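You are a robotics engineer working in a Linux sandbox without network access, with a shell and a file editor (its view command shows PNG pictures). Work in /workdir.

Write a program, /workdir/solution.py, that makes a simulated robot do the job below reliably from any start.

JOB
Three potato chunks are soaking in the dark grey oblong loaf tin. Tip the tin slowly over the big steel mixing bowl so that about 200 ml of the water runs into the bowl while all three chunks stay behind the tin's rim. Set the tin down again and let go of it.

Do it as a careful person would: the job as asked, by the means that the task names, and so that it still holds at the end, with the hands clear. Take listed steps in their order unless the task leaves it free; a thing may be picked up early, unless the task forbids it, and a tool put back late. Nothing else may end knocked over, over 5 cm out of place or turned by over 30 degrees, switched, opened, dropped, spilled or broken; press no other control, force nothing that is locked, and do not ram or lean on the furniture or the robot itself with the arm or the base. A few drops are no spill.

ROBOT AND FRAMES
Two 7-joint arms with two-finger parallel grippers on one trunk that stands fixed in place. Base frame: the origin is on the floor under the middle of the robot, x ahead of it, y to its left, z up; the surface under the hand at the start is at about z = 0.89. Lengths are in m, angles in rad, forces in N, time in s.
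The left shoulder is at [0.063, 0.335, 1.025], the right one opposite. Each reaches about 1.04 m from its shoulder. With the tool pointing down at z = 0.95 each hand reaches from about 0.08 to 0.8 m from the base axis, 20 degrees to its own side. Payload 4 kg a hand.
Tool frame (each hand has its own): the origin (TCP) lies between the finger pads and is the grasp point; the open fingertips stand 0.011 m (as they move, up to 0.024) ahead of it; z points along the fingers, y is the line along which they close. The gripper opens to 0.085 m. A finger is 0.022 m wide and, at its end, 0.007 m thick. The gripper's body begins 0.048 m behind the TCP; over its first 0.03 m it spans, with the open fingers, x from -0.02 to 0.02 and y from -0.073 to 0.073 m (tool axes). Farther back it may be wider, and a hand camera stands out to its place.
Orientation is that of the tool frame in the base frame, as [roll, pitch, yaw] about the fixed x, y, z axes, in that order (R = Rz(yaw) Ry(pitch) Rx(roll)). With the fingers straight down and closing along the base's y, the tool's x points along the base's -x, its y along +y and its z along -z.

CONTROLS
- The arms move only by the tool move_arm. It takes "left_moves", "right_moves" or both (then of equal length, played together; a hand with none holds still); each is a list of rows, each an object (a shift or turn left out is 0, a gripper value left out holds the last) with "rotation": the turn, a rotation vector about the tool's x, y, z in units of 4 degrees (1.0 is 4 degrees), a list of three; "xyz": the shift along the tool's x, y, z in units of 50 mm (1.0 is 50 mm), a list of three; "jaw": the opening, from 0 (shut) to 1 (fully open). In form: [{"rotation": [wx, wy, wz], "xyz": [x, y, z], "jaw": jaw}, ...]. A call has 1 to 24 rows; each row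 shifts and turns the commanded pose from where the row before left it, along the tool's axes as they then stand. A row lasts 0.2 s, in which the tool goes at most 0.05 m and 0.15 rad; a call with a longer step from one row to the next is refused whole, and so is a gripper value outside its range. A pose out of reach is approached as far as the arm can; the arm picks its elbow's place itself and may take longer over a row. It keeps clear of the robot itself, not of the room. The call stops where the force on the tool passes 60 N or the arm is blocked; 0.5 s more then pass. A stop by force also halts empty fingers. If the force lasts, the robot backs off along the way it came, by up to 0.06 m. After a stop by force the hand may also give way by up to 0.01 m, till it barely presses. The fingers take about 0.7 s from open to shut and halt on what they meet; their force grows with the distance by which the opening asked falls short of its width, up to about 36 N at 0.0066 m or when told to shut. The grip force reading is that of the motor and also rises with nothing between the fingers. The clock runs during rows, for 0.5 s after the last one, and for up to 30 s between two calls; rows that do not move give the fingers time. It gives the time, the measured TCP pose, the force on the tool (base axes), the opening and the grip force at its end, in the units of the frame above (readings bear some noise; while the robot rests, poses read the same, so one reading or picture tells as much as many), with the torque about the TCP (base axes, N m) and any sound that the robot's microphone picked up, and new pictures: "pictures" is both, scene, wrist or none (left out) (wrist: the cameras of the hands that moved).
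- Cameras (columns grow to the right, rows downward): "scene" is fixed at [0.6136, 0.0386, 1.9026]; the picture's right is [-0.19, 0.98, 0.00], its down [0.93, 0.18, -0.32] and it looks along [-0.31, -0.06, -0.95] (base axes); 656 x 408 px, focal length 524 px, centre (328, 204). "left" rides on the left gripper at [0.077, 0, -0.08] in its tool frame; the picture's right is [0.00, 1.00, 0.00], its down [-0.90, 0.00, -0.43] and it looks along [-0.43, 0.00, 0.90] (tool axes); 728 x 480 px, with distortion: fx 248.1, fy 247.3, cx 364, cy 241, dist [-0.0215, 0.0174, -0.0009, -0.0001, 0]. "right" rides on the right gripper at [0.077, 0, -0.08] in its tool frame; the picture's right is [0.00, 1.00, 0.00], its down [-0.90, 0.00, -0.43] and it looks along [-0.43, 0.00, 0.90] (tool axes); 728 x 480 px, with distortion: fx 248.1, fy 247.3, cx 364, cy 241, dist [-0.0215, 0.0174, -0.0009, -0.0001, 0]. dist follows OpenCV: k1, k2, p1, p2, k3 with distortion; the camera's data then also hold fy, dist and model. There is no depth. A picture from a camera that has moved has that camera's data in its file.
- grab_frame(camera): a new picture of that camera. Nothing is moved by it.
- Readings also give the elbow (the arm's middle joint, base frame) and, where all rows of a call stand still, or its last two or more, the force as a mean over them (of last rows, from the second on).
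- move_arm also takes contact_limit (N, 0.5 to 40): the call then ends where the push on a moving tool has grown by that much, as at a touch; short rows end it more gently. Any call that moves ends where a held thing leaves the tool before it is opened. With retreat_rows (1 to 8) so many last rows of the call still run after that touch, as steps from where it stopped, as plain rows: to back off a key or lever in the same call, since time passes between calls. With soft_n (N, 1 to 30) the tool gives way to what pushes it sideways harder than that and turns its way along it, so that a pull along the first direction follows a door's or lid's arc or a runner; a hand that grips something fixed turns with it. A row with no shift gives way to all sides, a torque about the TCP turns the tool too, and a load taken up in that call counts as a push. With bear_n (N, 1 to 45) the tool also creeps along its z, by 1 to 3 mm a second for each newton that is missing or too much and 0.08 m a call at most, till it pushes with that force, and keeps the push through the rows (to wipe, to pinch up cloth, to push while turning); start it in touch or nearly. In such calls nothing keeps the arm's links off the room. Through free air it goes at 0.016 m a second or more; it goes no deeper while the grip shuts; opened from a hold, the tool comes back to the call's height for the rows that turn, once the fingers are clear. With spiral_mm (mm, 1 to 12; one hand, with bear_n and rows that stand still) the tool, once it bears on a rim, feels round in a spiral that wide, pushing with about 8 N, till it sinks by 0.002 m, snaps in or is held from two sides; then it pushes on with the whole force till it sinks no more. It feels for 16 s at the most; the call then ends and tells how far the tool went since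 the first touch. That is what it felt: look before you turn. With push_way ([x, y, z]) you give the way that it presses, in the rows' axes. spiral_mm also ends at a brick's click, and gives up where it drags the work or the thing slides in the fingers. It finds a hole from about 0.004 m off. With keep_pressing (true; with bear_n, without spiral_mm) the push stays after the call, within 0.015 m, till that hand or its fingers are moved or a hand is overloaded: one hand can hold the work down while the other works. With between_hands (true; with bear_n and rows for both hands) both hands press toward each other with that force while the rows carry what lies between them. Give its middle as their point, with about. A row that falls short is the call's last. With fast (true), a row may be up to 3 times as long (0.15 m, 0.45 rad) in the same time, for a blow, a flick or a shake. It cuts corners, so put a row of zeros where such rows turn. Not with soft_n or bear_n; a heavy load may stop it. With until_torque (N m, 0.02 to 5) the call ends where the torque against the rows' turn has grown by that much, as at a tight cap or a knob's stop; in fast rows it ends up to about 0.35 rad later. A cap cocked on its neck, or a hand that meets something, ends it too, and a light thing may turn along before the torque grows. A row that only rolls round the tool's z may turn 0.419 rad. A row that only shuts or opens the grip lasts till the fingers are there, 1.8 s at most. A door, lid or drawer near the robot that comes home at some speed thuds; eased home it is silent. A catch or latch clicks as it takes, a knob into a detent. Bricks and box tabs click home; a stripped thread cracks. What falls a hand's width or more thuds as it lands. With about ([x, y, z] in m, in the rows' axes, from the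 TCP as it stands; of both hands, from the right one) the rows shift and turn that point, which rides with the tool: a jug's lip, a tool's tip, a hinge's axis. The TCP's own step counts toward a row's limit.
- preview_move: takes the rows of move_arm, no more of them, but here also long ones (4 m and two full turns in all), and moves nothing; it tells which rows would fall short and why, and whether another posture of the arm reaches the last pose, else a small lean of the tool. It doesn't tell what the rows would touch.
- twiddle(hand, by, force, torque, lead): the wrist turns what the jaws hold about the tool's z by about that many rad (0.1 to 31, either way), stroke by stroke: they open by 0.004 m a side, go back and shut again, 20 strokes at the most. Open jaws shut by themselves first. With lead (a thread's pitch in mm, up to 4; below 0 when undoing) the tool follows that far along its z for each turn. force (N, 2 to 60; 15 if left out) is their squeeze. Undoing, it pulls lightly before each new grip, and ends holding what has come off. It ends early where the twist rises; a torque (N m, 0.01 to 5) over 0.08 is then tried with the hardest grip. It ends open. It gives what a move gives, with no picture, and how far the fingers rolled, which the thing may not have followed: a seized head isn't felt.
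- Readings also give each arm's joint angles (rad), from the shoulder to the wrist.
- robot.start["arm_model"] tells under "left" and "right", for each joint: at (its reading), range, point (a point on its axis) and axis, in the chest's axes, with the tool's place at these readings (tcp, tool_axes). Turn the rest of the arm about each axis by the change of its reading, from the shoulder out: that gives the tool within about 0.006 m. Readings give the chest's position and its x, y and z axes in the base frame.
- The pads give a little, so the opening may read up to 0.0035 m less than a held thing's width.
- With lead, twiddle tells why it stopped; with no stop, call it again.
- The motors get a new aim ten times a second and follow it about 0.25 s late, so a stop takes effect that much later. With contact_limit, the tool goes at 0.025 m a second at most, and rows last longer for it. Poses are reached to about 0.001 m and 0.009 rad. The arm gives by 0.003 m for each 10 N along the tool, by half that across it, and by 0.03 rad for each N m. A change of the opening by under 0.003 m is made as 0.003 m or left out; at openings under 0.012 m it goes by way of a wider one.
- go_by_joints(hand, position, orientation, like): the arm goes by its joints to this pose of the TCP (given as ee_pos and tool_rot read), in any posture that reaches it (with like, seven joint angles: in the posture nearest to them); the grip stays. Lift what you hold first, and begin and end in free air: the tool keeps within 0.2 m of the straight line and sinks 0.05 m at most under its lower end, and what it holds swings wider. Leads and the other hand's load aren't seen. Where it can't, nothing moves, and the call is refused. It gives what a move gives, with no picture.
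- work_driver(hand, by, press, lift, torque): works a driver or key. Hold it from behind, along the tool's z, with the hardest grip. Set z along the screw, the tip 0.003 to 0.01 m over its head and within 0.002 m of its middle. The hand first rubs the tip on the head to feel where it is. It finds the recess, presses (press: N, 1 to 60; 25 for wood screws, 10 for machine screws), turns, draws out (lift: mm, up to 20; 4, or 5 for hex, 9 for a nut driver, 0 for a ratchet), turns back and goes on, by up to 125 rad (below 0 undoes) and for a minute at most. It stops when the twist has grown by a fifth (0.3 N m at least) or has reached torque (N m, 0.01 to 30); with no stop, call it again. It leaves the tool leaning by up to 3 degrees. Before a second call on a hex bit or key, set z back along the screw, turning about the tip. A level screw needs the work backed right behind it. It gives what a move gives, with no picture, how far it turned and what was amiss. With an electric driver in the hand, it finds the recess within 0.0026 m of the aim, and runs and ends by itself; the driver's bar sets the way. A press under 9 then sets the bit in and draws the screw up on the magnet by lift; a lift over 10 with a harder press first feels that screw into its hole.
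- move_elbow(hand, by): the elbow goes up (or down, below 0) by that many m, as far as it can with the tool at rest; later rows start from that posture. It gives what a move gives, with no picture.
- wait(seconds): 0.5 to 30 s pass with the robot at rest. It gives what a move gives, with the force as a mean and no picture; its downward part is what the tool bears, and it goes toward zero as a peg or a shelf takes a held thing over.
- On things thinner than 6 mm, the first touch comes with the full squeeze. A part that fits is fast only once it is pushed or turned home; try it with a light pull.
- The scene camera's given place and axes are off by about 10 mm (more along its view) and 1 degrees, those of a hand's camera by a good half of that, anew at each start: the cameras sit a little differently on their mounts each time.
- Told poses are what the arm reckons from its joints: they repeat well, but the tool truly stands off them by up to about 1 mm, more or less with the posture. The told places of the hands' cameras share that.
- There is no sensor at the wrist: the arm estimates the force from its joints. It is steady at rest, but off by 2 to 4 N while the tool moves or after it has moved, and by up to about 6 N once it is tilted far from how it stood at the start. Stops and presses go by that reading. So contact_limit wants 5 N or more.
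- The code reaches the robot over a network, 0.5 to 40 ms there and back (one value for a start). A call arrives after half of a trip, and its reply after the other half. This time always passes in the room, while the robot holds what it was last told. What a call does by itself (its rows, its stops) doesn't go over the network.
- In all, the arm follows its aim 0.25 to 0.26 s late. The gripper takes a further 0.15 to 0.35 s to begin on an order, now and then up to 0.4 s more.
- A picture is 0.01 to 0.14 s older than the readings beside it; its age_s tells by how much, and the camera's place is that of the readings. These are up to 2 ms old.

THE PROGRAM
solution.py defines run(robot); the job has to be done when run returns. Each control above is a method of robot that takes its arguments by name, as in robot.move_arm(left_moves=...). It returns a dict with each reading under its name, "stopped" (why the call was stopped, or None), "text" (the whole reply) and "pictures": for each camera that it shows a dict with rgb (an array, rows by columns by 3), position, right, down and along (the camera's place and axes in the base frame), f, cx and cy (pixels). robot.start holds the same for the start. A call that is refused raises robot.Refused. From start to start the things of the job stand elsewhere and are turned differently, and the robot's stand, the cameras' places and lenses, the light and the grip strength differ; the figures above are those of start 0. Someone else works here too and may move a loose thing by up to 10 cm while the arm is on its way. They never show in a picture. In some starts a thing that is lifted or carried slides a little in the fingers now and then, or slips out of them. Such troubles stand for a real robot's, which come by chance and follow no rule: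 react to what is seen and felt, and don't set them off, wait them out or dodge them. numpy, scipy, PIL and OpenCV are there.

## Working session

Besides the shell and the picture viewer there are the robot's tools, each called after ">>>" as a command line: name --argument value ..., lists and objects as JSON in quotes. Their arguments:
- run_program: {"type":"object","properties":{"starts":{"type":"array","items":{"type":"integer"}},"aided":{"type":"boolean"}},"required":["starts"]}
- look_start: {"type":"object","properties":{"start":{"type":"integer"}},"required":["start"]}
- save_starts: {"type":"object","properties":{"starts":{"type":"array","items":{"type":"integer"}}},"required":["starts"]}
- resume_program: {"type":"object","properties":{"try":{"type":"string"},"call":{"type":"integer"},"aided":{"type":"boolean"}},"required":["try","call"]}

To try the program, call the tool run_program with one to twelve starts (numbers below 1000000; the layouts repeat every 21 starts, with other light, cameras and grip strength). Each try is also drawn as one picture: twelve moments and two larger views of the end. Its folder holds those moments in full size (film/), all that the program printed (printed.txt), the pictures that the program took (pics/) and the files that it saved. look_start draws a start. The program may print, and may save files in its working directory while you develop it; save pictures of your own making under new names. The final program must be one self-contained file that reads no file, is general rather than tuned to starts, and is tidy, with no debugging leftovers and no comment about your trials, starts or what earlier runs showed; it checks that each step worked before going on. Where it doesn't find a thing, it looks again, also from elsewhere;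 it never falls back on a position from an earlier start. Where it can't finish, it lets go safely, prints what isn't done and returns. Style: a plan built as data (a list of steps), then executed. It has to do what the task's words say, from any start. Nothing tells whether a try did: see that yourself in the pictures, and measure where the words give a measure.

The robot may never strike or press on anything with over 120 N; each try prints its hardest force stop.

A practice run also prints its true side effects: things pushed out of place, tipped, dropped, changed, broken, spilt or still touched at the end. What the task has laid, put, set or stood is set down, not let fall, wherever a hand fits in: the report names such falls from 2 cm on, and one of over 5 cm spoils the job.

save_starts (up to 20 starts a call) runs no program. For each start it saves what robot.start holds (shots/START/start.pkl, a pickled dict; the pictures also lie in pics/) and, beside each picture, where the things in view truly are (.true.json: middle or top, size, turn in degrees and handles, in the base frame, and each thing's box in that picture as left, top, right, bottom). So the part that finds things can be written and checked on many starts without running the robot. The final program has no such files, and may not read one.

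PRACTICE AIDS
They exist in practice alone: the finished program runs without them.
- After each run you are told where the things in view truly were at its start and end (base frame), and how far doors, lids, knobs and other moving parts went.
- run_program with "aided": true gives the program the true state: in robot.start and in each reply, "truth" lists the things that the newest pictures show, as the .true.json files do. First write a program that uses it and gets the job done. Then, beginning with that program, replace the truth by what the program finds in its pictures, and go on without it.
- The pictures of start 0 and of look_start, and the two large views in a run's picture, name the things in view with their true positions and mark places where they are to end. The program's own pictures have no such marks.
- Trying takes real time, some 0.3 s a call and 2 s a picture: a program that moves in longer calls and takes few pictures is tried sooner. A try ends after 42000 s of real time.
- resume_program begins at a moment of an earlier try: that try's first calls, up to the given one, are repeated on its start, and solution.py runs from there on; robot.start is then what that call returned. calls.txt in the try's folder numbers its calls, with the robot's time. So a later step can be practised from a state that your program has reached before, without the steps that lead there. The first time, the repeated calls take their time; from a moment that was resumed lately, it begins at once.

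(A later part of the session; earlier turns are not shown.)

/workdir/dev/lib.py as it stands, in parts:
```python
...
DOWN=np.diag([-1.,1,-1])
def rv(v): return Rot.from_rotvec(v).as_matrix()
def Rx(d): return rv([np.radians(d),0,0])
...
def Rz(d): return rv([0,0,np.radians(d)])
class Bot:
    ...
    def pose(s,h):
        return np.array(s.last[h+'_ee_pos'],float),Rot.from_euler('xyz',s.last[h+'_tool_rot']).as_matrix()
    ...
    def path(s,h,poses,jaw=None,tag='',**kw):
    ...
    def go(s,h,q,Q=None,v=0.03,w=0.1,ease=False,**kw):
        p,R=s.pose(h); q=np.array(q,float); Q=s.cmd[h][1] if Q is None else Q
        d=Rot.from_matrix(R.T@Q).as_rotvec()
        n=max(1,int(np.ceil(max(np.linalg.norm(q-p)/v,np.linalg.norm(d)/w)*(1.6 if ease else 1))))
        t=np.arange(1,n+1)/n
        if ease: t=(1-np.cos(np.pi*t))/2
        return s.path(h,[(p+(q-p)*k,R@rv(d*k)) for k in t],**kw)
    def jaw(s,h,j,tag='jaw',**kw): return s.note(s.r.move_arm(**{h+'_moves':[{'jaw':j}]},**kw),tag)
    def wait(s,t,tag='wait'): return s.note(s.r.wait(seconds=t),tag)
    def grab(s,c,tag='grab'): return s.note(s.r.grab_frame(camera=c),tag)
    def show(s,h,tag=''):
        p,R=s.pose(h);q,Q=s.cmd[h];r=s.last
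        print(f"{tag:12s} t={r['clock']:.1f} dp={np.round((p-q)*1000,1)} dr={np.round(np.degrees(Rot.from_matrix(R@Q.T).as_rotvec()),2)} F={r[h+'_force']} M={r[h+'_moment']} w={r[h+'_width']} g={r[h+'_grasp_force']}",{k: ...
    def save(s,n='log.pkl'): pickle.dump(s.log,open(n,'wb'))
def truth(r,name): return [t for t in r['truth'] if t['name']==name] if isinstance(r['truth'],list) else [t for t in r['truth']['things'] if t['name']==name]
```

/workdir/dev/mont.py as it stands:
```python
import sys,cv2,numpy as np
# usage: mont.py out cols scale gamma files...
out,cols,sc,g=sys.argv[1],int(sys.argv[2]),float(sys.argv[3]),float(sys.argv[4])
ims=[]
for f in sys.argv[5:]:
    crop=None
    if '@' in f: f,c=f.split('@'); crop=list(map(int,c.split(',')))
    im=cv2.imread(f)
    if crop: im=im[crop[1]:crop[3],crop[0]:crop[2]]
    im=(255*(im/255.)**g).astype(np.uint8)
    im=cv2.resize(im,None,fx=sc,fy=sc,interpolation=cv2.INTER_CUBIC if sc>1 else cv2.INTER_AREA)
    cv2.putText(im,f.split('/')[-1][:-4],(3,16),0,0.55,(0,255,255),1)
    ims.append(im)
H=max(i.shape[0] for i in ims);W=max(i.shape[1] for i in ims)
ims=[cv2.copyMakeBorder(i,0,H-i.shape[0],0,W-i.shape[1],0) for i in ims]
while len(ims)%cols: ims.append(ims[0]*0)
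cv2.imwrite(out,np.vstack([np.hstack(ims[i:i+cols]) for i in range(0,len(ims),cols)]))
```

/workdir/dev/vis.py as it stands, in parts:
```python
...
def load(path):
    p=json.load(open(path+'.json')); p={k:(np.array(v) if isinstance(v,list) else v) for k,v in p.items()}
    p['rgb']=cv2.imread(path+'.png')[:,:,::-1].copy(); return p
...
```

```bash
cd /workdir; head -32 runs/003_start2/printed.txt | sed "s/'name': 'loaf tin', //; s/'size': \[0.25, 0.13, 0.07\], //" | cut -c1-170; ls runs/003_start2/pics | grep png | tr '\n' ' '
```

```text
             t=4.6 dp=[-0.3  0.4 -1.5] dr=[-0.24  0.04  0.02] F=[-1.7, 0.1, -0.1] M=[0.06, -0.28, 0.06] w=0.0851 g=0.0 {}
[0.358, 0.283, 0.192, 1.215, -0.058, 1.649, 1.916]
             t=10.0 dp=[-0.1  0.   0.2] dr=[ 0.21  0.29 -0.17] F=[-1.2, 0.4, 1.9] M=[-0.05, -0.12, 0.0] w=0.0851 g=0.1 {}
[0.593, 0.304, 0.541, 1.211, -0.152, 1.674, -0.084]
== lean 0 0.95 {'centre': [0.48, 0.17, 0.925], 'yaw': 180.0, 'tilt': 0, 'foot_top_z': [0.89, 0.96]}
down         t=15.7 dp=[0.1 1.1 1.2] dr=[ 0.32 -0.29 -0.11] F=[-1.8, -0.2, 1.9] M=[0.09, -0.16, -0.02] w=0.0381 g=0.1 {}
shut         t=16.8 dp=[ 0.3 -0.5  1.7] dr=[-0.67 -0.34 -0.29] F=[-0.3, -3.2, 0.4] M=[-0.38, -0.05, -0.14] w=0.0136 g=25.1 {}
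shut         t=17.5 dp=[ 0.  -0.3  0.4] dr=[-0.44 -0.23 -0.12] F=[-1.1, -1.4, 1.2] M=[-0.83, -0.21, -0.25] w=0.0136 g=25.3 {}
[{'centre': [0.48, 0.172, 0.925], 'yaw': 180.0, 'tilt': 0, 'foot_top_z': [0.89, 0.961]}]
up           t=22.1 dp=[ 0.6  0.6 -3.1] dr=[1.58 0.63 0.22] F=[-0.4, -0.8, -5.9] M=[0.08, 0.14, -0.03] w=0.0099 g=24.6 {}
[{'centre': [0.481, 0.183, 0.937], 'yaw': -180.0, 'tilt': 16, 'foot_top_z': [0.885, 0.989]}]
set          t=25.5 dp=[1.8 1.  6.5] dr=[-1.58 -0.4  -0.18] F=[-2.1, 4.6, 7.9] M=[-0.66, -0.19, 0.1] w=0.0112 g=24.5 {}
== lean 10 0.95 {'centre': [0.481, 0.173, 0.925], 'yaw': 180.0, 'tilt': 0, 'foot_top_z': [0.89, 0.96]}
down         t=34.9 dp=[-0.5 -0.4  0.3] dr=[-0.    0.11 -0.11] F=[-0.5, 1.5, 1.6] M=[-0.07, -0.08, 0.17] w=0.0384 g=0.0 {}
shut         t=37.0 dp=[-0.7 -0.4 -0.6] dr=[ 0.05  0.11 -0.  ] F=[0.6, 0.1, 1.9] M=[0.17, 0.03, 0.13] w=0.0096 g=24.9 {}
shut         t=37.7 dp=[0.  0.  0.1] dr=[ 0.05  0.11 -0.  ] F=[-0.3, 0.0, 1.9] M=[0.1, -0.16, 0.18] w=0.0096 g=24.6 {}
[{'centre': [0.481, 0.173, 0.925], 'yaw': 180.0, 'tilt': 0, 'foot_top_z': [0.89, 0.96]}]
up           t=42.3 dp=[0.6 0.  0.8] dr=[ 0.51 -0.11  0.  ] F=[0.3, 2.2, -10.2] M=[0.34, 0.26, 0.09] w=0.0099 g=24.5 {}
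[{'centre': [0.482, 0.181, 0.944], 'yaw': 180.0, 'tilt': 12, 'foot_top_z': [0.896, 0.992]}]
set          t=46.2 dp=[0.2 1.1 3.9] dr=[-1.66 -0.58  0.22] F=[-0.6, 2.8, -1.3] M=[-0.11, -0.01, 0.09] w=0.0109 g=23.6 {}
== lean 17 0.95 {'centre': [0.481, 0.177, 0.925], 'yaw': -180.0, 'tilt': 0, 'foot_top_z': [0.89, 0.96]}
down         t=55.9 dp=[-0.7 -0.   1. ] dr=[ 0.29  0.11 -0.  ] F=[-0.8, 2.3, 2.1] M=[-0.29, -0.05, 0.03] w=0.0387 g=0.1 {}
shut         t=57.4 dp=[-0.8  0.1  0.9] dr=[ 0.29  0.11 -0.  ] F=[-0.8, 1.7, 2.3] M=[-0.08, 0.08, 0.02] w=0.0099 g=24.9 {}
shut         t=58.1 dp=[0.1 0.  0. ] dr=[0.12 0.   0.  ] F=[-2.8, 2.4, 3.1] M=[0.08, 0.11, 0.0] w=0.0099 g=25.1 {}
[{'centre': [0.481, 0.177, 0.925], 'yaw': -180.0, 'tilt': 0, 'foot_top_z': [0.89, 0.96]}]
up           t=62.8 dp=[ 0.3  0.4 -0.4] dr=[-0.11  0.    0.  ] F=[-1.6, 0.2, -9.6] M=[0.53, -0.08, 0.17] w=0.0099 g=24.9 {}
[{'centre': [0.481, 0.18, 0.949], 'yaw': 180.0, 'tilt': 5, 'foot_top_z': [0.908, 0.99]}]
set          t=66.4 dp=[1.1 1.3 3.3] dr=[-1.2  -0.52  0.11] F=[-0.7, 2.9, -1.3] M=[-0.06, 0.14, 0.1] w=0.0104 g=24.4 {}
== lean 8 0.938 {'centre': [0.482, 0.181, 0.925], 'yaw': 180.0, 'tilt': 0, 'foot_top_z': [0.89, 0.96]}
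down         t=76.2 dp=[-0.1 -0.  -0.2] dr=[-0.11 -0.4  -0.17] F=[-1.8, -0.6, 2.4] M=[0.14, -0.21, 0.05] w=0.0387 g=0.1 {}
shut         t=77.5 dp=[ 0.  -1.1 -0.7] dr=[-0.8  -0.29 -0.17] F=[0.1, -2.7, 1.1] M=[-0.2, -0.11, 0.15] w=0.0083 g=22.5 {}
shut         t=78.2 dp=[-0.1 -0.1  0.1] dr=[-0.74 -0.29 -0.  ] F=[0.2, -2.8, 1.0] M=[-0.36, -0.24, -0.06] w=0.0083 g=22.5 {}
000_left.png 000_right.png 000_scene.png 006_left.png 012_left.png 016_left.png 016_scene.png 021_left.png 027_left.png 031_left.png 031_scene.png 036_left.png 042_left.png 046_left.png 046_scene.png 051_left.png 057_left.png 061_left.png 061_scene.png 
```

```bash
cd /workdir; P=runs/003_start2/pics; python3 dev/mont.py dev/m.png 2 1.1 0.8 $P/042_left.png $P/046_left.png $P/057_left.png $P/061_left.png
```

```text
(no output)
```

View /workdir/dev/m.png

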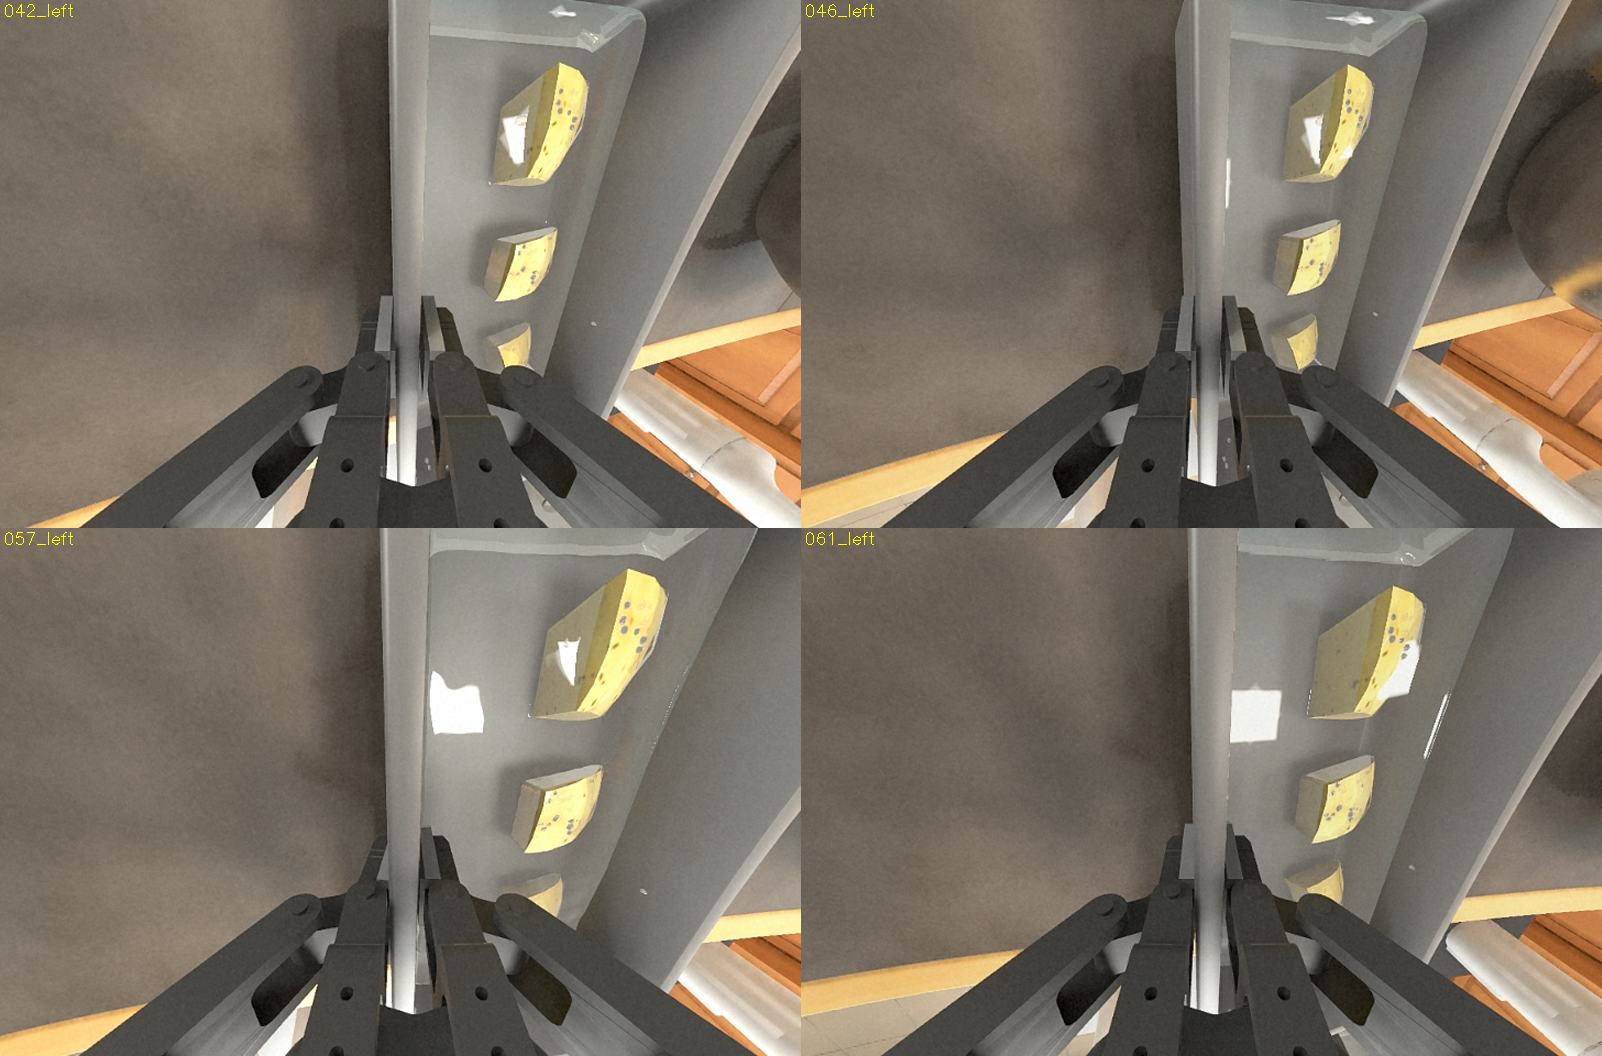

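```bash
cd /workdir; cat >> dev/lib.py <<'E'
def look_pose(cam,target,up):
    """tool pose that puts the hand camera at cam, looking at target; picture's up ~ up"""
    a=np.array(target,float)-cam;a/=np.linalg.norm(a)
    r=np.cross(a,up);r/=np.linalg.norm(r);d=np.cross(a,r)
    Ct=np.column_stack([[0,1,0],[-0.9026,0,-0.4305],[-0.4305,0,0.9026]])
    R=np.column_stack([r,d,a])@Ct.T
    return np.array(cam)-R@[0.077,0,-0.08],R
def tiltR(deg,az):
    d=np.array([-np.cos(np.radians(az)),-np.sin(np.radians(az)),0]);return rv(np.cross([0,0,1],d)*np.radians(deg))
E
cat > dev/e3.py <<'E'
def run(robot):
    b=Bot(robot)
    t0=truth(robot.start,'loaf tin')[0]; tin=np.array(t0['centre']);bowl=np.array(truth(robot.start,'steel mixing bowl')[0]['centre'])
    h='left';F=Rz(180)@DOWN
    p,R=look_pose(np.array([bowl[0]-0.17,bowl[1]-0.17,1.27]),bowl+[0.03,0.03,0.08],[-1,0,0])
    b.go('right',p,R);b.show('right');print(b.last['right_joint angles'])
    P=tin+[0,0.06,0.22]
    b.go(h,P,Rz(90)@DOWN,w=0.14)
    p,R=look_pose(tin+[0,0,0.22],tin,[1,0,0]);b.go(h,p,R,w=0.14);b.wait(1);b.grab('left','level0');b.show(h)
    lean,z=16,0.938
    R=Rx(-lean)@F
    G=np.array([tin[0]-0.02,tin[1]+0.0605-(0.96-z)*np.tan(np.radians(lean)),z])
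    b.go(h,G-R[:,2]*0.1,R,jaw=0.45); b.go(h,G,R,v=0.01)
    b.jaw(h,0);b.show(h,'shut')
    G,R=b.pose(h)
    lip0=tin+[-0.118,-0.056,0.035]
    def tool(lip,Q): return lip+Q@(G-lip0),Q@R
    b.go(h,G+[0,0,0.16],v=0.012,ease=True);b.wait(1);b.show(h,'up')
    L=np.array([bowl[0]+0.01,bowl[1]+0.0,1.11])
    r=b.go(h,*tool(L,np.eye(3)),v=0.015,ease=True,pictures='both');print(truth(r,'loaf tin'));b.grab('right')
    az=25;prev=0
    for a in[15,22,26,30,34,38,42,46,50]:
        n=int((a-prev)*1.5)
        poses=[tool(L-[0,0,0.03*x/45],tiltR(x,az)) for x in np.linspace(prev,a,n+1)[1:]];prev=a
        r=b.path(h,poses);b.show(h,f'tilt {a}')
        if a==34: print(r['text'])
        if a>=26: b.grab('right',f'tilt{a}a')
        fs=[]
        for k in range(6): r=b.wait(1);fs.append(r['left_mean force'][2])
        print('   ',fs,[ (k,v) for k,v in r.items() if not k.startswith(('left','right','text','truth','chest','pic'))])
        r=b.grab('right',f'tilt{a}');print('   ',[(t['centre'],t['yaw'],t['tilt']) for t in truth(r,'loaf tin')+truth(r,'potato chunk') if t['centre'][1]>-0.3])
        if a in(34,46): b.grab('left');b.grab('scene')
    poses=[tool(L-[0,0,0.03*x/45],tiltR(x,az)) for x in np.linspace(prev,0,40)[1:]]
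    b.path(h,poses)
    b.go(h,G+[0,0,0.16],R,v=0.015,ease=True)
    b.go(h,G+[0,0,0.01],R,v=0.012,ease=True);b.go(h,G,R,v=0.003);b.show(h,'set')
    b.jaw(h,0.45);b.go(h,G-R[:,2]*0.1,R)
    p,R=look_pose(tin+[0,0,0.22],tin,[1,0,0]);b.go(h,p,R,w=0.14);b.wait(3);b.grab('left','level1')
    p,R=look_pose(bowl+[0,0,0.25],bowl,[-1,0,0]);b.go('right',p,R);b.wait(1);b.grab('right','bowl')
    b.save()
E
cat dev/lib.py dev/e3.py > solution.py
```

```text
(no output)
```

>>> run_program --starts '[2]' --aided true

```text
start 2: the program ran to its end; ended at 172 s after 110 calls; force stops 0; side effects: none; picture: runs/004_start2/film.png
truly, at the start (base frame, m): loaf tin middle [0.48, 0.17, 0.925], turned 180.0 degrees; steel mixing bowl middle [0.513, -0.146, 0.952], turned -98.0 degrees; potato chunk middle [0.416, 0.168, 0.907], turned -179.0 degrees; potato chunk middle [0.481, 0.168, 0.91], turned 179.0 degrees; potato chunk middle [0.546, 0.169, 0.909], turned 180.0 degrees; wire clasp middle [0.73, -0.237, 1.029], turned to 0.0 degrees (shut 0.0, open 150.0); rosemary sprig middle [0.496, -0.453, 0.966], turned 134.0 degrees; red onion slice middle [0.535, -0.416, 0.938], turned -153.0 degrees; green pepper strip middle [0.414, -0.468, 0.939], turned 178.0 degrees
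truly, at the end (base frame, m): loaf tin middle [0.48, 0.17, 0.925], turned 180.0 degrees; steel mixing bowl middle [0.513, -0.146, 0.952], turned -98.0 degrees; potato chunk middle [0.434, 0.148, 0.91], turned -176.0 degrees; potato chunk middle [0.393, 0.157, 0.909], turned -89.0 degrees; potato chunk middle [0.502, 0.142, 0.91], turned -171.0 degrees; salt jar lid middle [0.753, -0.288, 1.03], turned to -0.0 degrees (shut 0.0, open 125.0); red onion slice middle [0.535, -0.416, 0.938], turned -153.0 degrees; salt jar middle [0.754, -0.288, 0.954], turned -155.0 degrees; red onion slice middle [0.545, -0.428, 0.936], turned 134.0 degrees; potato chunk middle [0.578, -0.427, 0.934], turned -58.0 degrees; rosemary sprig middle [0.496, -0.453, 0.966], turned 134.0 degrees; potato chunk middle [0.504, -0.434, 0.923], turned 114.0 degrees; red onion slice middle [0.479, -0.439, 0.921], turned 9.0 degrees; shaker cap middle [0.765, -0.375, 0.979], turned 180.0 degrees; tomato wedge middle [0.567, -0.457, 0.928], turned -26.0 degrees; potato chunk middle [0.55, -0.476, 0.944], turned -33.0 degrees
truly, parts that move: wire clasp turns from 0 (shut) to 150 (open) degrees: 0 at the start, 0 to 0 on the way, 0 at the end; cutlery drawer slides from 0 (shut) to 400 (open) mm: 0 at the start, 0 to 0 on the way, 0 at the end; salt jar lid turns from 0 (shut) to 125 (open) degrees: -0 at the start, -0 to -0 on the way, -0 at the end
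05, -0.0396, 1.1435]
left_tool_rot: [-3.133, -0.529, -0.082]
left_force: [-2.2, 0.3, -6.7]
left_moment: [0.27, -0.16, 0.04]
left_width: 0.008
left_grasp_force: 22.4
left_joint angles: [0.977, 0.571, 0.515, 0.946, -0.01, 1.22, -0.517]
left_elbow: [0.194, 0.143, 1.377]
right_ee_pos: [0.4294, -0.2709, 1.2166]
right_tool_rot: [2.436, 0.099, 3.06]
right_force: [2.3, 0.2, -2.1]
right_moment: [0.17, -0.03, 0.21]
right_width: 0.0851
right_grasp_force: 0.0
right_joint angles: [-1.084, 0.983, -2.231, 1.422, 0.559, 1.585, 2.213]
right_elbow: [0.2091, -0.6441, 1.262]
left joints allow a turn about the tool's z of: [3.84, -2.793]
chest position: [0.0002, 0.0001, 1.0248]
chest axes: [[1.0, 0.0, -0.0001], [0.0, 1.0, 0.0], [0.0001, 0.0, 1.0]]
    [-6.22, -5.73, -5.65, -5.59, -5.55, -5.54] [('stopped', None), ('clock', 92.6)]
    [([0.638, -0.091, 1.132], 175.0, 34), ([0.636, -0.115, 1.104], -172.0, 26), ([0.602, -0.108, 1.087], -176.0, 27), ([0.573, -0.107, 1.068], 180.0, 32)]
tilt 38      t=94.3 dp=[0.3 0.8 0.8] dr=[-0.2   0.23 -0.05] F=[1.9, 0.4, -5.0] M=[0.42, 0.42, -0.02] w=0.008 g=23.2 {}
    [-4.4, -4.28, -4.25, -4.22, -4.21, -4.17] [('stopped', None), ('clock', 103.4)]
    [([0.635, -0.092, 1.138], 174.0, 38), ([0.635, -0.115, 1.11], -172.0, 29), ([0.602, -0.108, 1.09], -176.0, 30)]
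tilt 42      t=105.1 dp=[ 0.4  0.2 -0.6] dr=[0.22 0.28 0.1 ] F=[-1.1, -0.2, -3.9] M=[0.37, 0.21, 0.11] w=0.008 g=23.1 {}
    [-4.21, -4.66, -4.63, -4.61, -4.58, -4.56] [('stopped', None), ('clock', 114.2)]
    [([0.632, -0.094, 1.143], 173.0, 42), ([0.634, -0.116, 1.114], -172.0, 33), ([0.601, -0.109, 1.093], -177.0, 34), ([0.575, -0.107, 1.072], 178.0, 40)]
tilt 46      t=116.7 dp=[-0.3  0.1 -1.1] dr=[-0.13 -0.39 -0.25] F=[-0.7, 0.4, -4.5] M=[0.27, 0.24, -0.01] w=0.008 g=23.1 {}
    [-4.76, -4.72, -4.72, -4.72, -4.71, -4.71] [('stopped', None), ('clock', 125.7)]
    [([0.627, -0.096, 1.148], 171.0, 46), ([0.631, -0.117, 1.119], -172.0, 37), ([0.601, -0.109, 1.095], -178.0, 39), ([0.575, -0.106, 1.072], 176.0, 45)]
tilt 50      t=127.5 dp=[ 0.8 -0.1 -0.5] dr=[0.22 0.09 0.22] F=[-0.1, 0.5, -4.2] M=[0.28, 0.42, -0.02] w=0.008 g=23.1 {}
    [-4.75, -4.77, -4.75, -4.74, -4.72, -4.73] [('stopped', None), ('clock', 136.5)]
    [([0.624, -0.098, 1.154], 168.0, 50), ([0.629, -0.119, 1.124], -173.0, 41), ([0.6, -0.109, 1.099], -179.0, 42), ([0.576, -0.106, 1.075], 174.0, 49)]
set          t=159.2 dp=[0.3 0.  0.1] dr=[-0.06  0.    0.  ] F=[-1.5, 0.8, -4.1] M=[0.15, -0.48, 0.11] w=0.008 g=23.5 {}
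```

```bash
cd /workdir; head -22 runs/004_start2/printed.txt | cut -c1-200; ls runs/004_start2/pics | grep png | tr '\n' ' '; python3 -c "
import pickle
L=pickle.load(open('runs/004_start2/log.pkl','rb'))
print(set(k for t,r,c in L for k in r))
print([(i+1,t) for i,(t,r,c) in enumerate(L) if r.get('pictures')])"
```

```text
             t=5.5 dp=[-0.8  0.5  0.5] dr=[ 0.25 -0.26 -0.02] F=[1.6, 0.9, 0.1] M=[-0.24, -0.12, 0.17] w=0.0851 g=0.0 {}
[-1.084, 0.984, -2.232, 1.424, 0.559, 1.583, 2.213]
             t=12.9 dp=[ 0.3 -0.3 -0. ] dr=[-0.19 -0.17 -0.09] F=[-0.3, -0.3, 1.6] M=[0.15, 0.21, 0.03] w=0.0851 g=0.1 {}
shut         t=18.8 dp=[-1.   0.7 -1.5] dr=[ 0.38  0.4  -0.12] F=[0.7, -2.3, 0.7] M=[0.2, 0.02, -0.04] w=0.008 g=23.3 {}
up           t=25.2 dp=[0.5 1.6 0.2] dr=[-0.08 -0.11  0.23] F=[-0.9, -1.3, -9.7] M=[0.68, 0.06, -0.02] w=0.008 g=23.1 {}
[{'name': 'loaf tin', 'centre': [0.642, -0.09, 1.076], 'size': [0.25, 0.13, 0.07], 'yaw': -180.0, 'tilt': 0, 'foot_top_z': [1.041, 1.112]}]
tilt 15      t=38.8 dp=[ 0.5 -0.6 -1.8] dr=[ 0.33  0.03 -0.06] F=[-1.8, 1.0, -9.1] M=[0.32, -0.03, 0.09] w=0.008 g=23.4 {}
    [-9.03, -9.03, -9.06, -9.08, -9.08, -9.09] [('stopped', None), ('clock', 47.9)]
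    [([0.645, -0.088, 1.098], 179.0, 15), ([0.644, -0.1, 1.081], -176.0, 9), ([0.58, -0.107, 1.061], -175.0, 11), ([0.711, -0.095, 1.097], -176.0, 13)]
tilt 22      t=51.1 dp=[-0.6 -0.3  0.4] dr=[-0.29  0.13 -0.02] F=[0.8, -0.3, -7.9] M=[0.38, 0.35, 0.06] w=0.008 g=23.1 {}
    [-8.63, -8.51, -8.63, -8.31, -8.04, -7.95] [('stopped', None), ('clock', 60.2)]
    [([0.643, -0.087, 1.113], 178.0, 22), ([0.64, -0.113, 1.091], -176.0, 17), ([0.603, -0.109, 1.079], -173.0, 14), ([0.57, -0.11, 1.064], -174.0, 14)]
tilt 26      t=61.9 dp=[-0.1 -0.6  0.5] dr=[ 0.02 -0.1  -0.06] F=[-0.4, 0.1, -9.7] M=[0.42, 0.05, 0.07] w=0.008 g=23.0 {}
    [-9.82, -9.65, -9.52, -9.47, -9.4, -9.36] [('stopped', None), ('clock', 71.0)]
    [([0.643, -0.089, 1.119], 177.0, 26), ([0.638, -0.114, 1.094], -171.0, 19), ([0.601, -0.109, 1.08], -174.0, 19), ([0.57, -0.109, 1.065], -178.0, 23)]
tilt 30      t=72.7 dp=[ 0.   0.4 -0.8] dr=[-0.16  0.24 -0.04] F=[-3.4, 0.8, -7.2] M=[0.31, -0.37, 0.15] w=0.008 g=23.1 {}
    [-7.23, -7.08, -7.0, -6.95, -6.93, -6.94] [('stopped', None), ('clock', 81.8)]
    [([0.641, -0.089, 1.124], 176.0, 30), ([0.637, -0.114, 1.098], -171.0, 22), ([0.601, -0.108, 1.083], -175.0, 22), ([0.571, -0.108, 1.066], -179.0, 27)]
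tilt 34      t=83.5 dp=[-0.5 -0.3  0.3] dr=[ 0.15 -0.29 -0.24] F=[-2.2, 0.3, -6.7] M=[0.27, -0.16, 0.04] w=0.008 g=22.4 {}
clock: 83.5
left_ee_pos: [0.6105, -0.0396, 1.1435]
left_tool_rot: [-3.133, -0.529, -0.082]
000_left.png 000_right.png 000_scene.png 007_left.png 017_left.png 017_scene.png 018_right.png 028_right.png 038_right.png 040_right.png 049_right.png 051_right.png 060_right.png 062_right.png 070_right.png 071_left.png 072_scene.png 074_right.png 082_right.png 085_right.png 093_right.png 095_right.png 104_right.png 105_left.png 106_scene.png 108_right.png 116_right.png 131_left.png 134_right.png {'right_joint angles', 'right_ee_pos', 'left_moment', 'left_elbow', 'right_elbow', 'left_mean force', 'left_ee_pos', 'right_moment', 'left_force', 'stopped', 'right_width', 'left_joint angles', 'right_tool_rot', 'chest position', 'left_width', 'right hand out of reach, approached as far as the arm can', 'right_grasp_force', 'right_mean force', 'text', 'chest axes', 'left_tool_rot', 'right_force', 'left_grasp_force', 'truth', 'pictures', "right joints allow a turn about the tool's z of", 'taken', 'clock', "left joints allow a turn about the tool's z of"}
[(5, 'level0'), (12, ''), (13, 'grab'), (21, 'tilt15'), (29, 'tilt22'), (31, 'tilt26a'), (38, 'tilt26'), (40, 'tilt30a'), (47, 'tilt30'), (49, 'tilt34a'), (56, 'tilt34'), (57, 'grab'), (58, 'grab'), (60, 'tilt38a'), (67, 'tilt38'), (69, 'tilt42a'), (76, 'tilt42'), (78, 'tilt46a'), (85, 'tilt46'), (86, 'grab'), (87, 'grab'), (89, 'tilt50a'), (96, 'tilt50'), (107, 'level1'), (110, 'bowl')]
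```

```bash
cd /workdir; P=runs/004_start2/pics; C=@150,20,620,380; python3 dev/mont.py dev/m.png 4 1.0 0.8 $P/018_right.png$C $P/038_right.png$C $P/040_right.png$C $P/062_right.png$C $P/070_right.png$C $P/095_right.png$C $P/071_left.png@250,0,720,360 $P/134_right.png@130,60,600,420
```

```text
(no output)
```

View /workdir/dev/m.png

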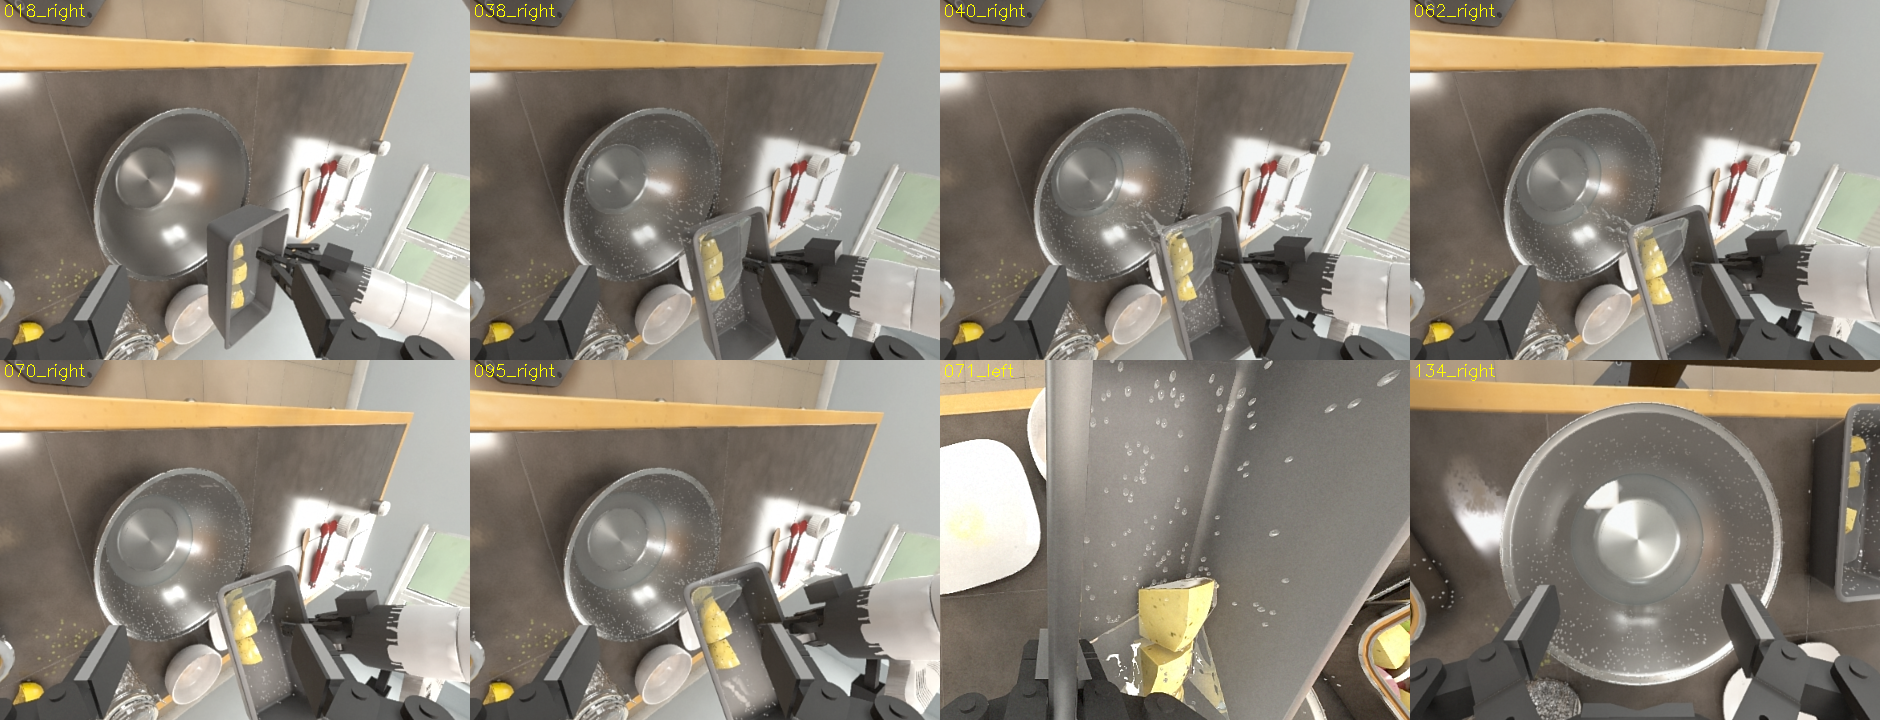

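```bash
cd /workdir; P=runs/004_start2/pics; python3 dev/mont.py dev/m.png 3 2.0 0.9 $P/007_left.png@260,60,470,420 $P/131_left.png@260,60,470,420 $P/134_right.png@215,60,515,420
```

```text
(no output)
```

View /workdir/dev/m.png

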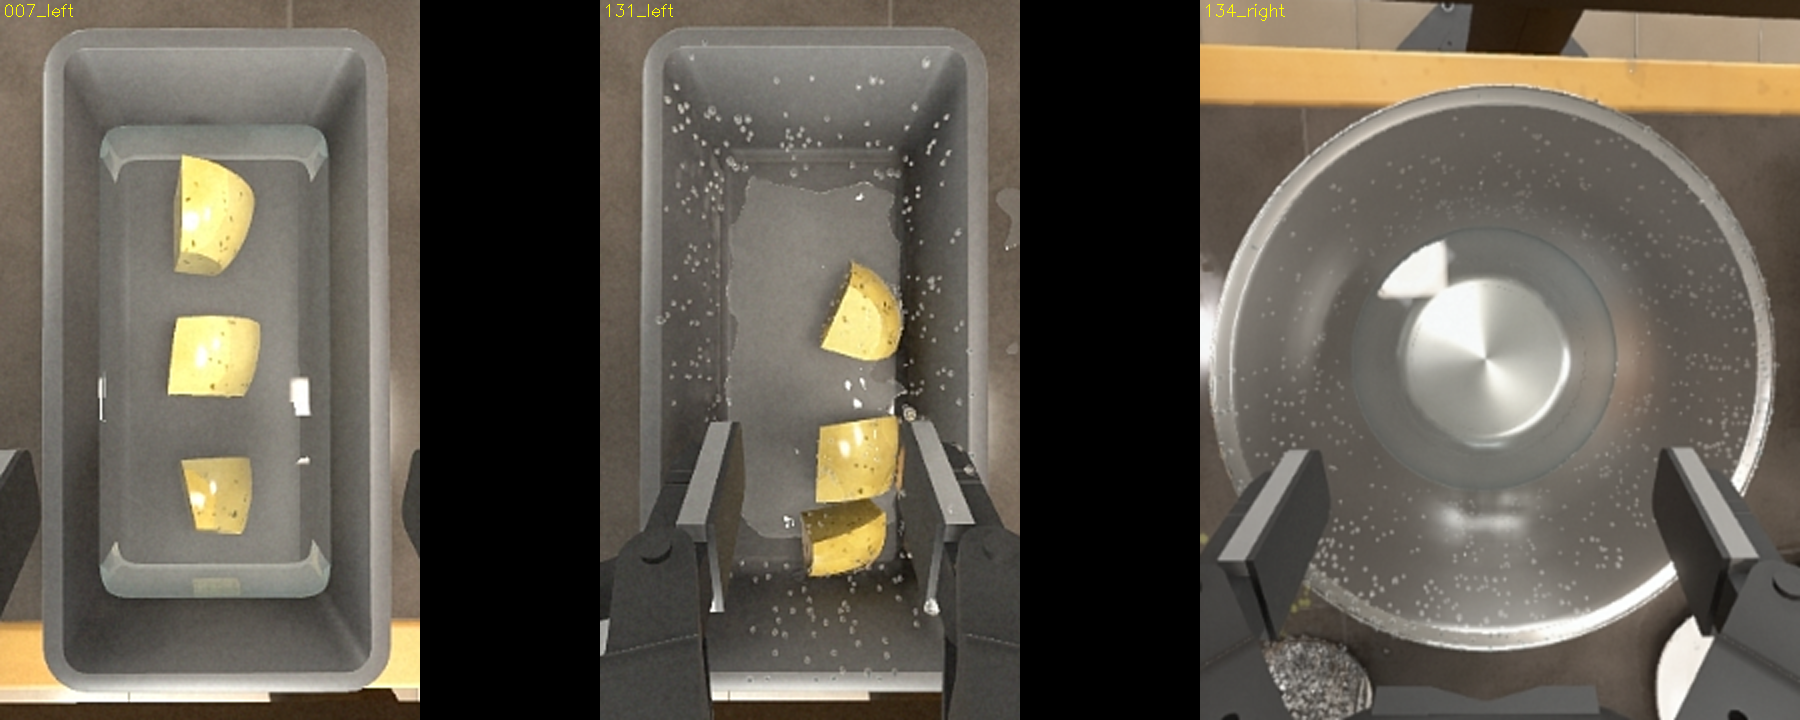

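```bash
cd /workdir; ls runs/004_start2/film; P=runs/004_start2/pics; python3 dev/mont.py dev/m.png 2 1.2 0.7 $P/131_left.png@300,0,728,480 $P/134_right.png@200,0,728,480 $P/072_scene.png@150,100,560,408 $P/106_scene.png@150,100,560,408
```

```text
00_0s.png
01_18s.png
02_31s.png
03_45s.png
04_57s.png
05_76s.png
06_88s.png
07_105s.png
08_118s.png
09_134s.png
10_151s.png
11_172s.png
```

View /workdir/dev/m.png

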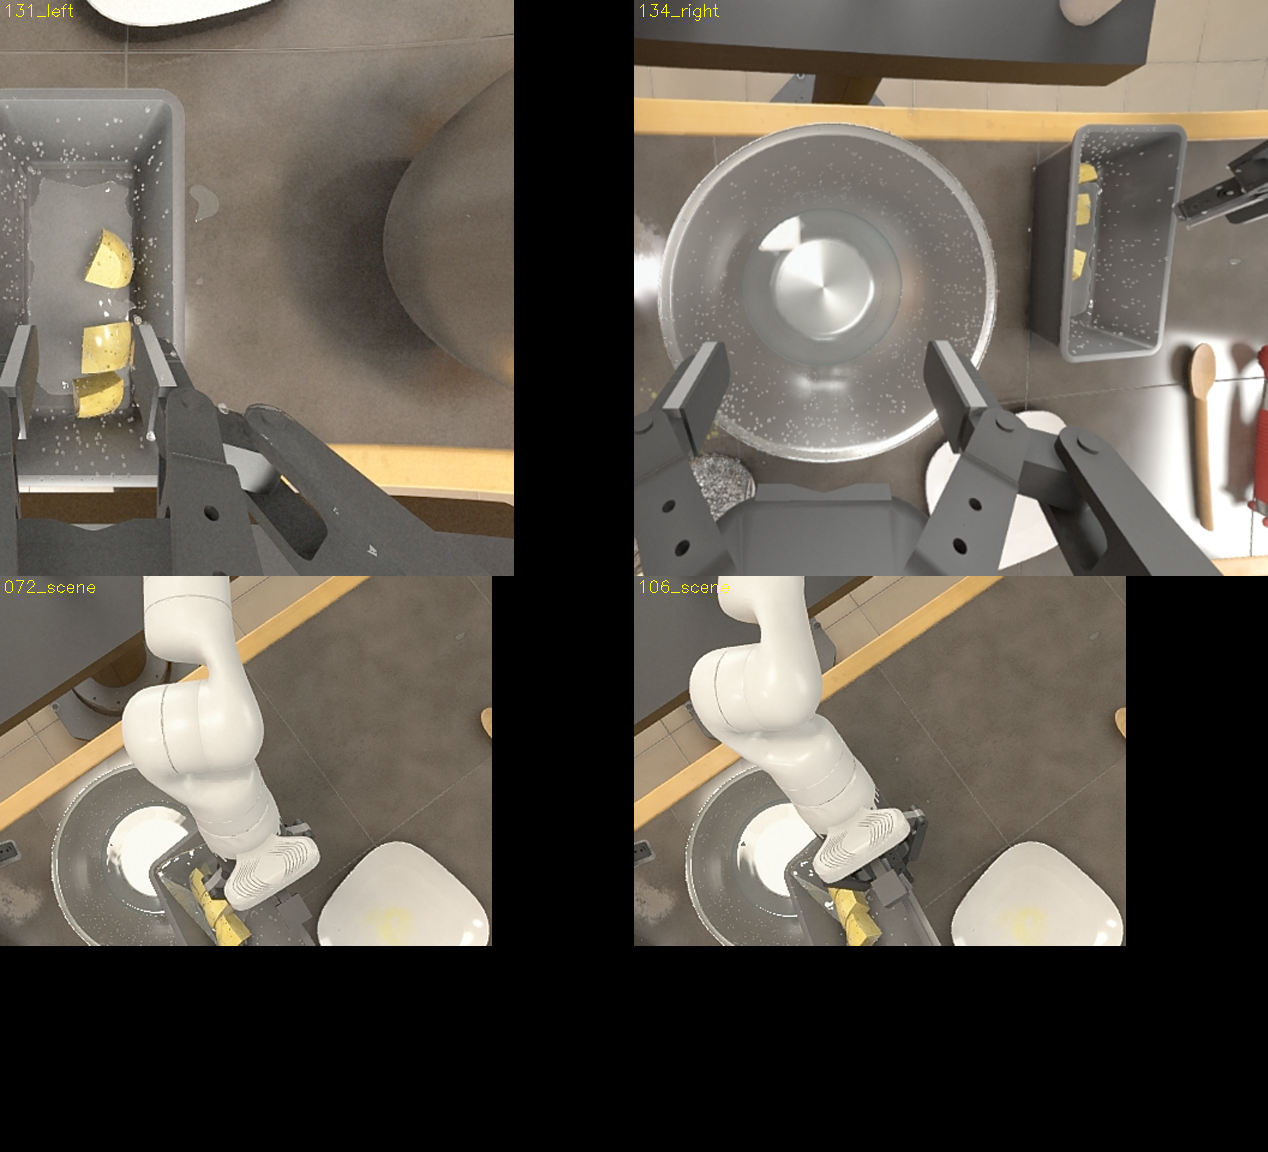

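```bash
cd /workdir; F=runs/004_start2/film; python3 -c "
import cv2;print(cv2.imread('$F/03_45s.png').shape)"; python3 dev/mont.py dev/m.png 4 1.3 0.7 $F/03_45s.png@290,90,600,330 $F/04_57s.png@290,90,600,330 $F/05_76s.png@290,90,600,330 $F/06_88s.png@290,90,600,330 $F/08_118s.png@290,90,600,330 $F/09_134s.png@290,90,600,330 $F/10_151s.png@290,90,600,330 $F/11_172s.png@290,90,600,330
```

```text
(400, 640, 3)
```

View /workdir/dev/m.png

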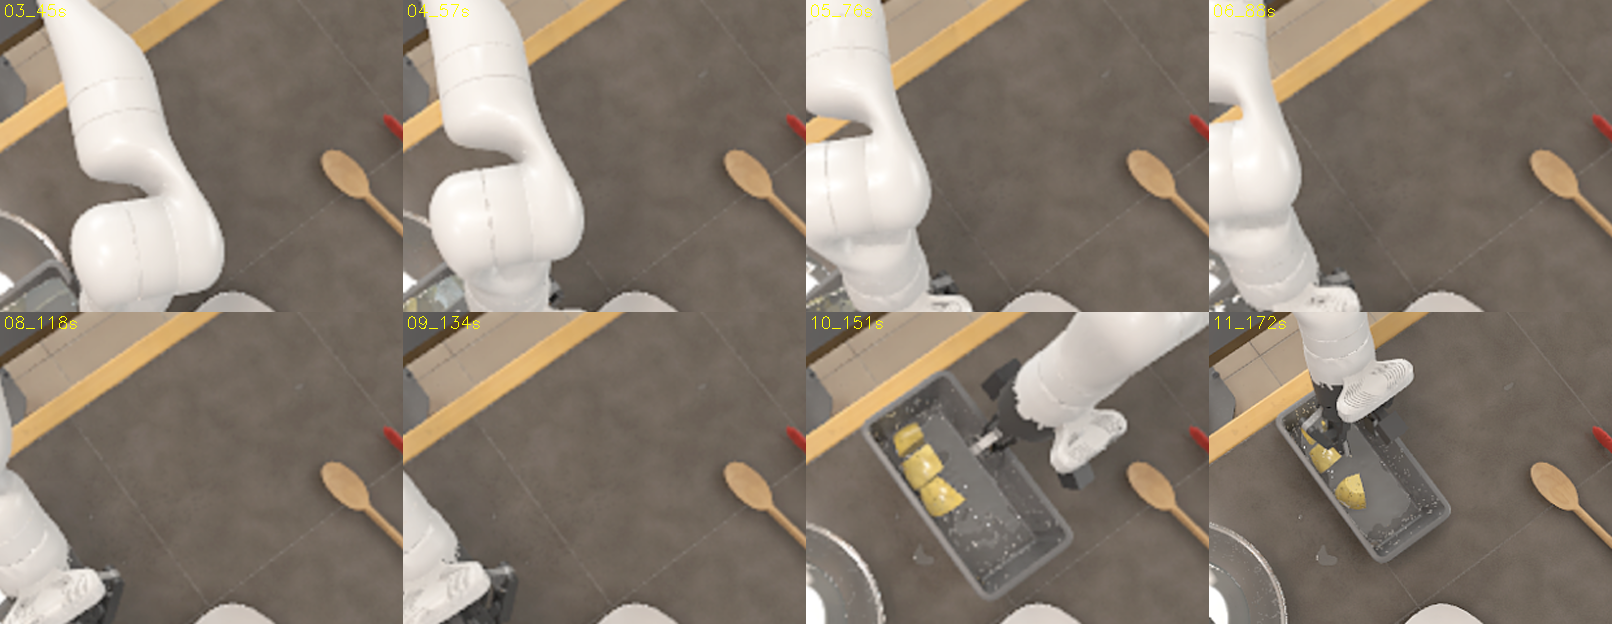

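```bash
cd /workdir
cat > dev/e4.py <<'E'
def run(robot):
    b=Bot(robot)
    t0=truth(robot.start,'loaf tin')[0]; tin=np.array(t0['centre']);bowl=np.array(truth(robot.start,'steel mixing bowl')[0]['centre'])
    h='left';F=Rz(180)@DOWN
    def shot(h,cam,tg,up,tag):
        p,R=look_pose(np.array(cam),tg,up);b.go(h,p,R,w=0.14);b.wait(1);b.grab(h,tag);b.show(h,tag)
    b.go('right',[bowl[0]-0.02,bowl[1]-0.05,1.25],Rz(-90)@DOWN,w=0.14)
    shot('right',bowl+[0,0,0.25],bowl,[0,1,0],'bowl0')
    b.go('right',[bowl[0],bowl[1]-0.13,1.2],F,w=0.14,jaw=0.45)
    b.go(h,tin+[0,0.06,0.22],Rz(90)@DOWN,w=0.14)
    shot(h,tin+[0,0,0.22],tin,[0,-1,0],'level0_90')
    shot(h,tin+[0,0,0.22],tin,[1,0,0],'level0')
    shot(h,tin+[0.0,-0.05,0.2],tin+[0,0.02,0],[1,0,0],'level0b')
    shot(h,tin+[0.0,0.16,0.10],tin,[1,0,0],'side')
    b.go(h,tin+[0,0.06,0.2],F)
    Rb=Rx(16)@F
    Gb=np.array([bowl[0],bowl[1]-0.124+0.022*np.tan(np.radians(16)),0.993])
    b.go('right',Gb-Rb[:,2]*0.08,Rb);b.go('right',Gb,Rb,v=0.01);b.jaw('right',0);b.show('right','bowl grip')
    r=b.go('right',b.pose('right')[0]+[0,0,0.03],v=0.005,pictures='wrist');b.show('right','bowl up');print(truth(r,'steel mixing bowl'))
    lean,z=16,0.938
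    R=Rx(-lean)@F
    G=np.array([tin[0]-0.02,tin[1]+0.0605-(0.96-z)*np.tan(np.radians(lean)),z])
    b.go(h,G-R[:,2]*0.1,R,jaw=0.45); b.go(h,G,R,v=0.01)
    b.jaw(h,0);b.show(h,'shut');b.wait(1);b.grab(h,'held0')
    G,R=b.pose(h)
    lip0=tin+[-0.118,-0.056,0.035]
    def tool(lip,Q): return lip+Q@(G-lip0),Q@R
    b.go(h,G+[0,0,0.19],v=0.012,ease=True);b.wait(1);b.show(h,'up')
    L=np.array([bowl[0]+0.0,bowl[1]+0.0,1.14])
    r=b.go(h,*tool(L,np.eye(3)),v=0.015,ease=True);b.wait(3);r=b.grab(h,'held1');print(truth(r,'loaf tin'))
    az=25;prev=0
    def weigh(n,dt=2):
        return [round(b.wait(dt)['right_mean force'][2],2) for k in range(n)]
    print('tare',weigh(4))
    lipz=lambda x: L-[0,0,0.04*min(x,22)/22]
    for a in[15,18,20,22,24,26,28,30]:
        n=int((a-prev)*2)
        poses=[tool(lipz(x),tiltR(x,az)) for x in np.linspace(prev,a,n+1)[1:]];prev=a
        r=b.path(h,poses);f0=r['right_force'][2]
        print(a,f0,weigh(6))
        if a in(18,24,30):
            r=b.grab('left',f'tilt{a}');print('   ',[(t['centre'],t['yaw'],t['tilt']) for t in truth(r,'loaf tin')+truth(r,'potato chunk') if t['centre'][1]>-0.3])
    poses=[tool(lipz(x),tiltR(x,az)) for x in np.linspace(prev,0,30)[1:]]
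    b.path(h,poses);print('back',weigh(3));b.grab(h,'held2')
    b.go(h,G+[0,0,0.19],R,v=0.015,ease=True)
    b.go(h,G+[0,0,0.01],R,v=0.012,ease=True);b.go(h,G,R,v=0.003);b.show(h,'set')
    b.jaw(h,0.45);b.go(h,G-R[:,2]*0.1,R);b.jaw(h,1)
    b.go('right',Gb,Rb,v=0.003);b.jaw('right',0.45);b.go('right',Gb-Rb[:,2]*0.15,Rb);b.jaw('right',1)
    shot(h,tin+[0,0,0.22],tin,[1,0,0],'level1')
    shot('right',bowl+[0,0,0.25],bowl,[1,0,0],'bowl1')
    shot('right',bowl+[0,-0.1,0.22],bowl+[0,0,-0.04],[1,0,0],'bowl1b')
    b.go('right',[0.35,-0.35,1.25],F)
    shot(h,bowl+[0,0.3,0.14],bowl,[1,0,0],'bowlside')
    b.save()
E
cat dev/lib.py dev/e4.py > solution.py
```

```text
(no output)
```

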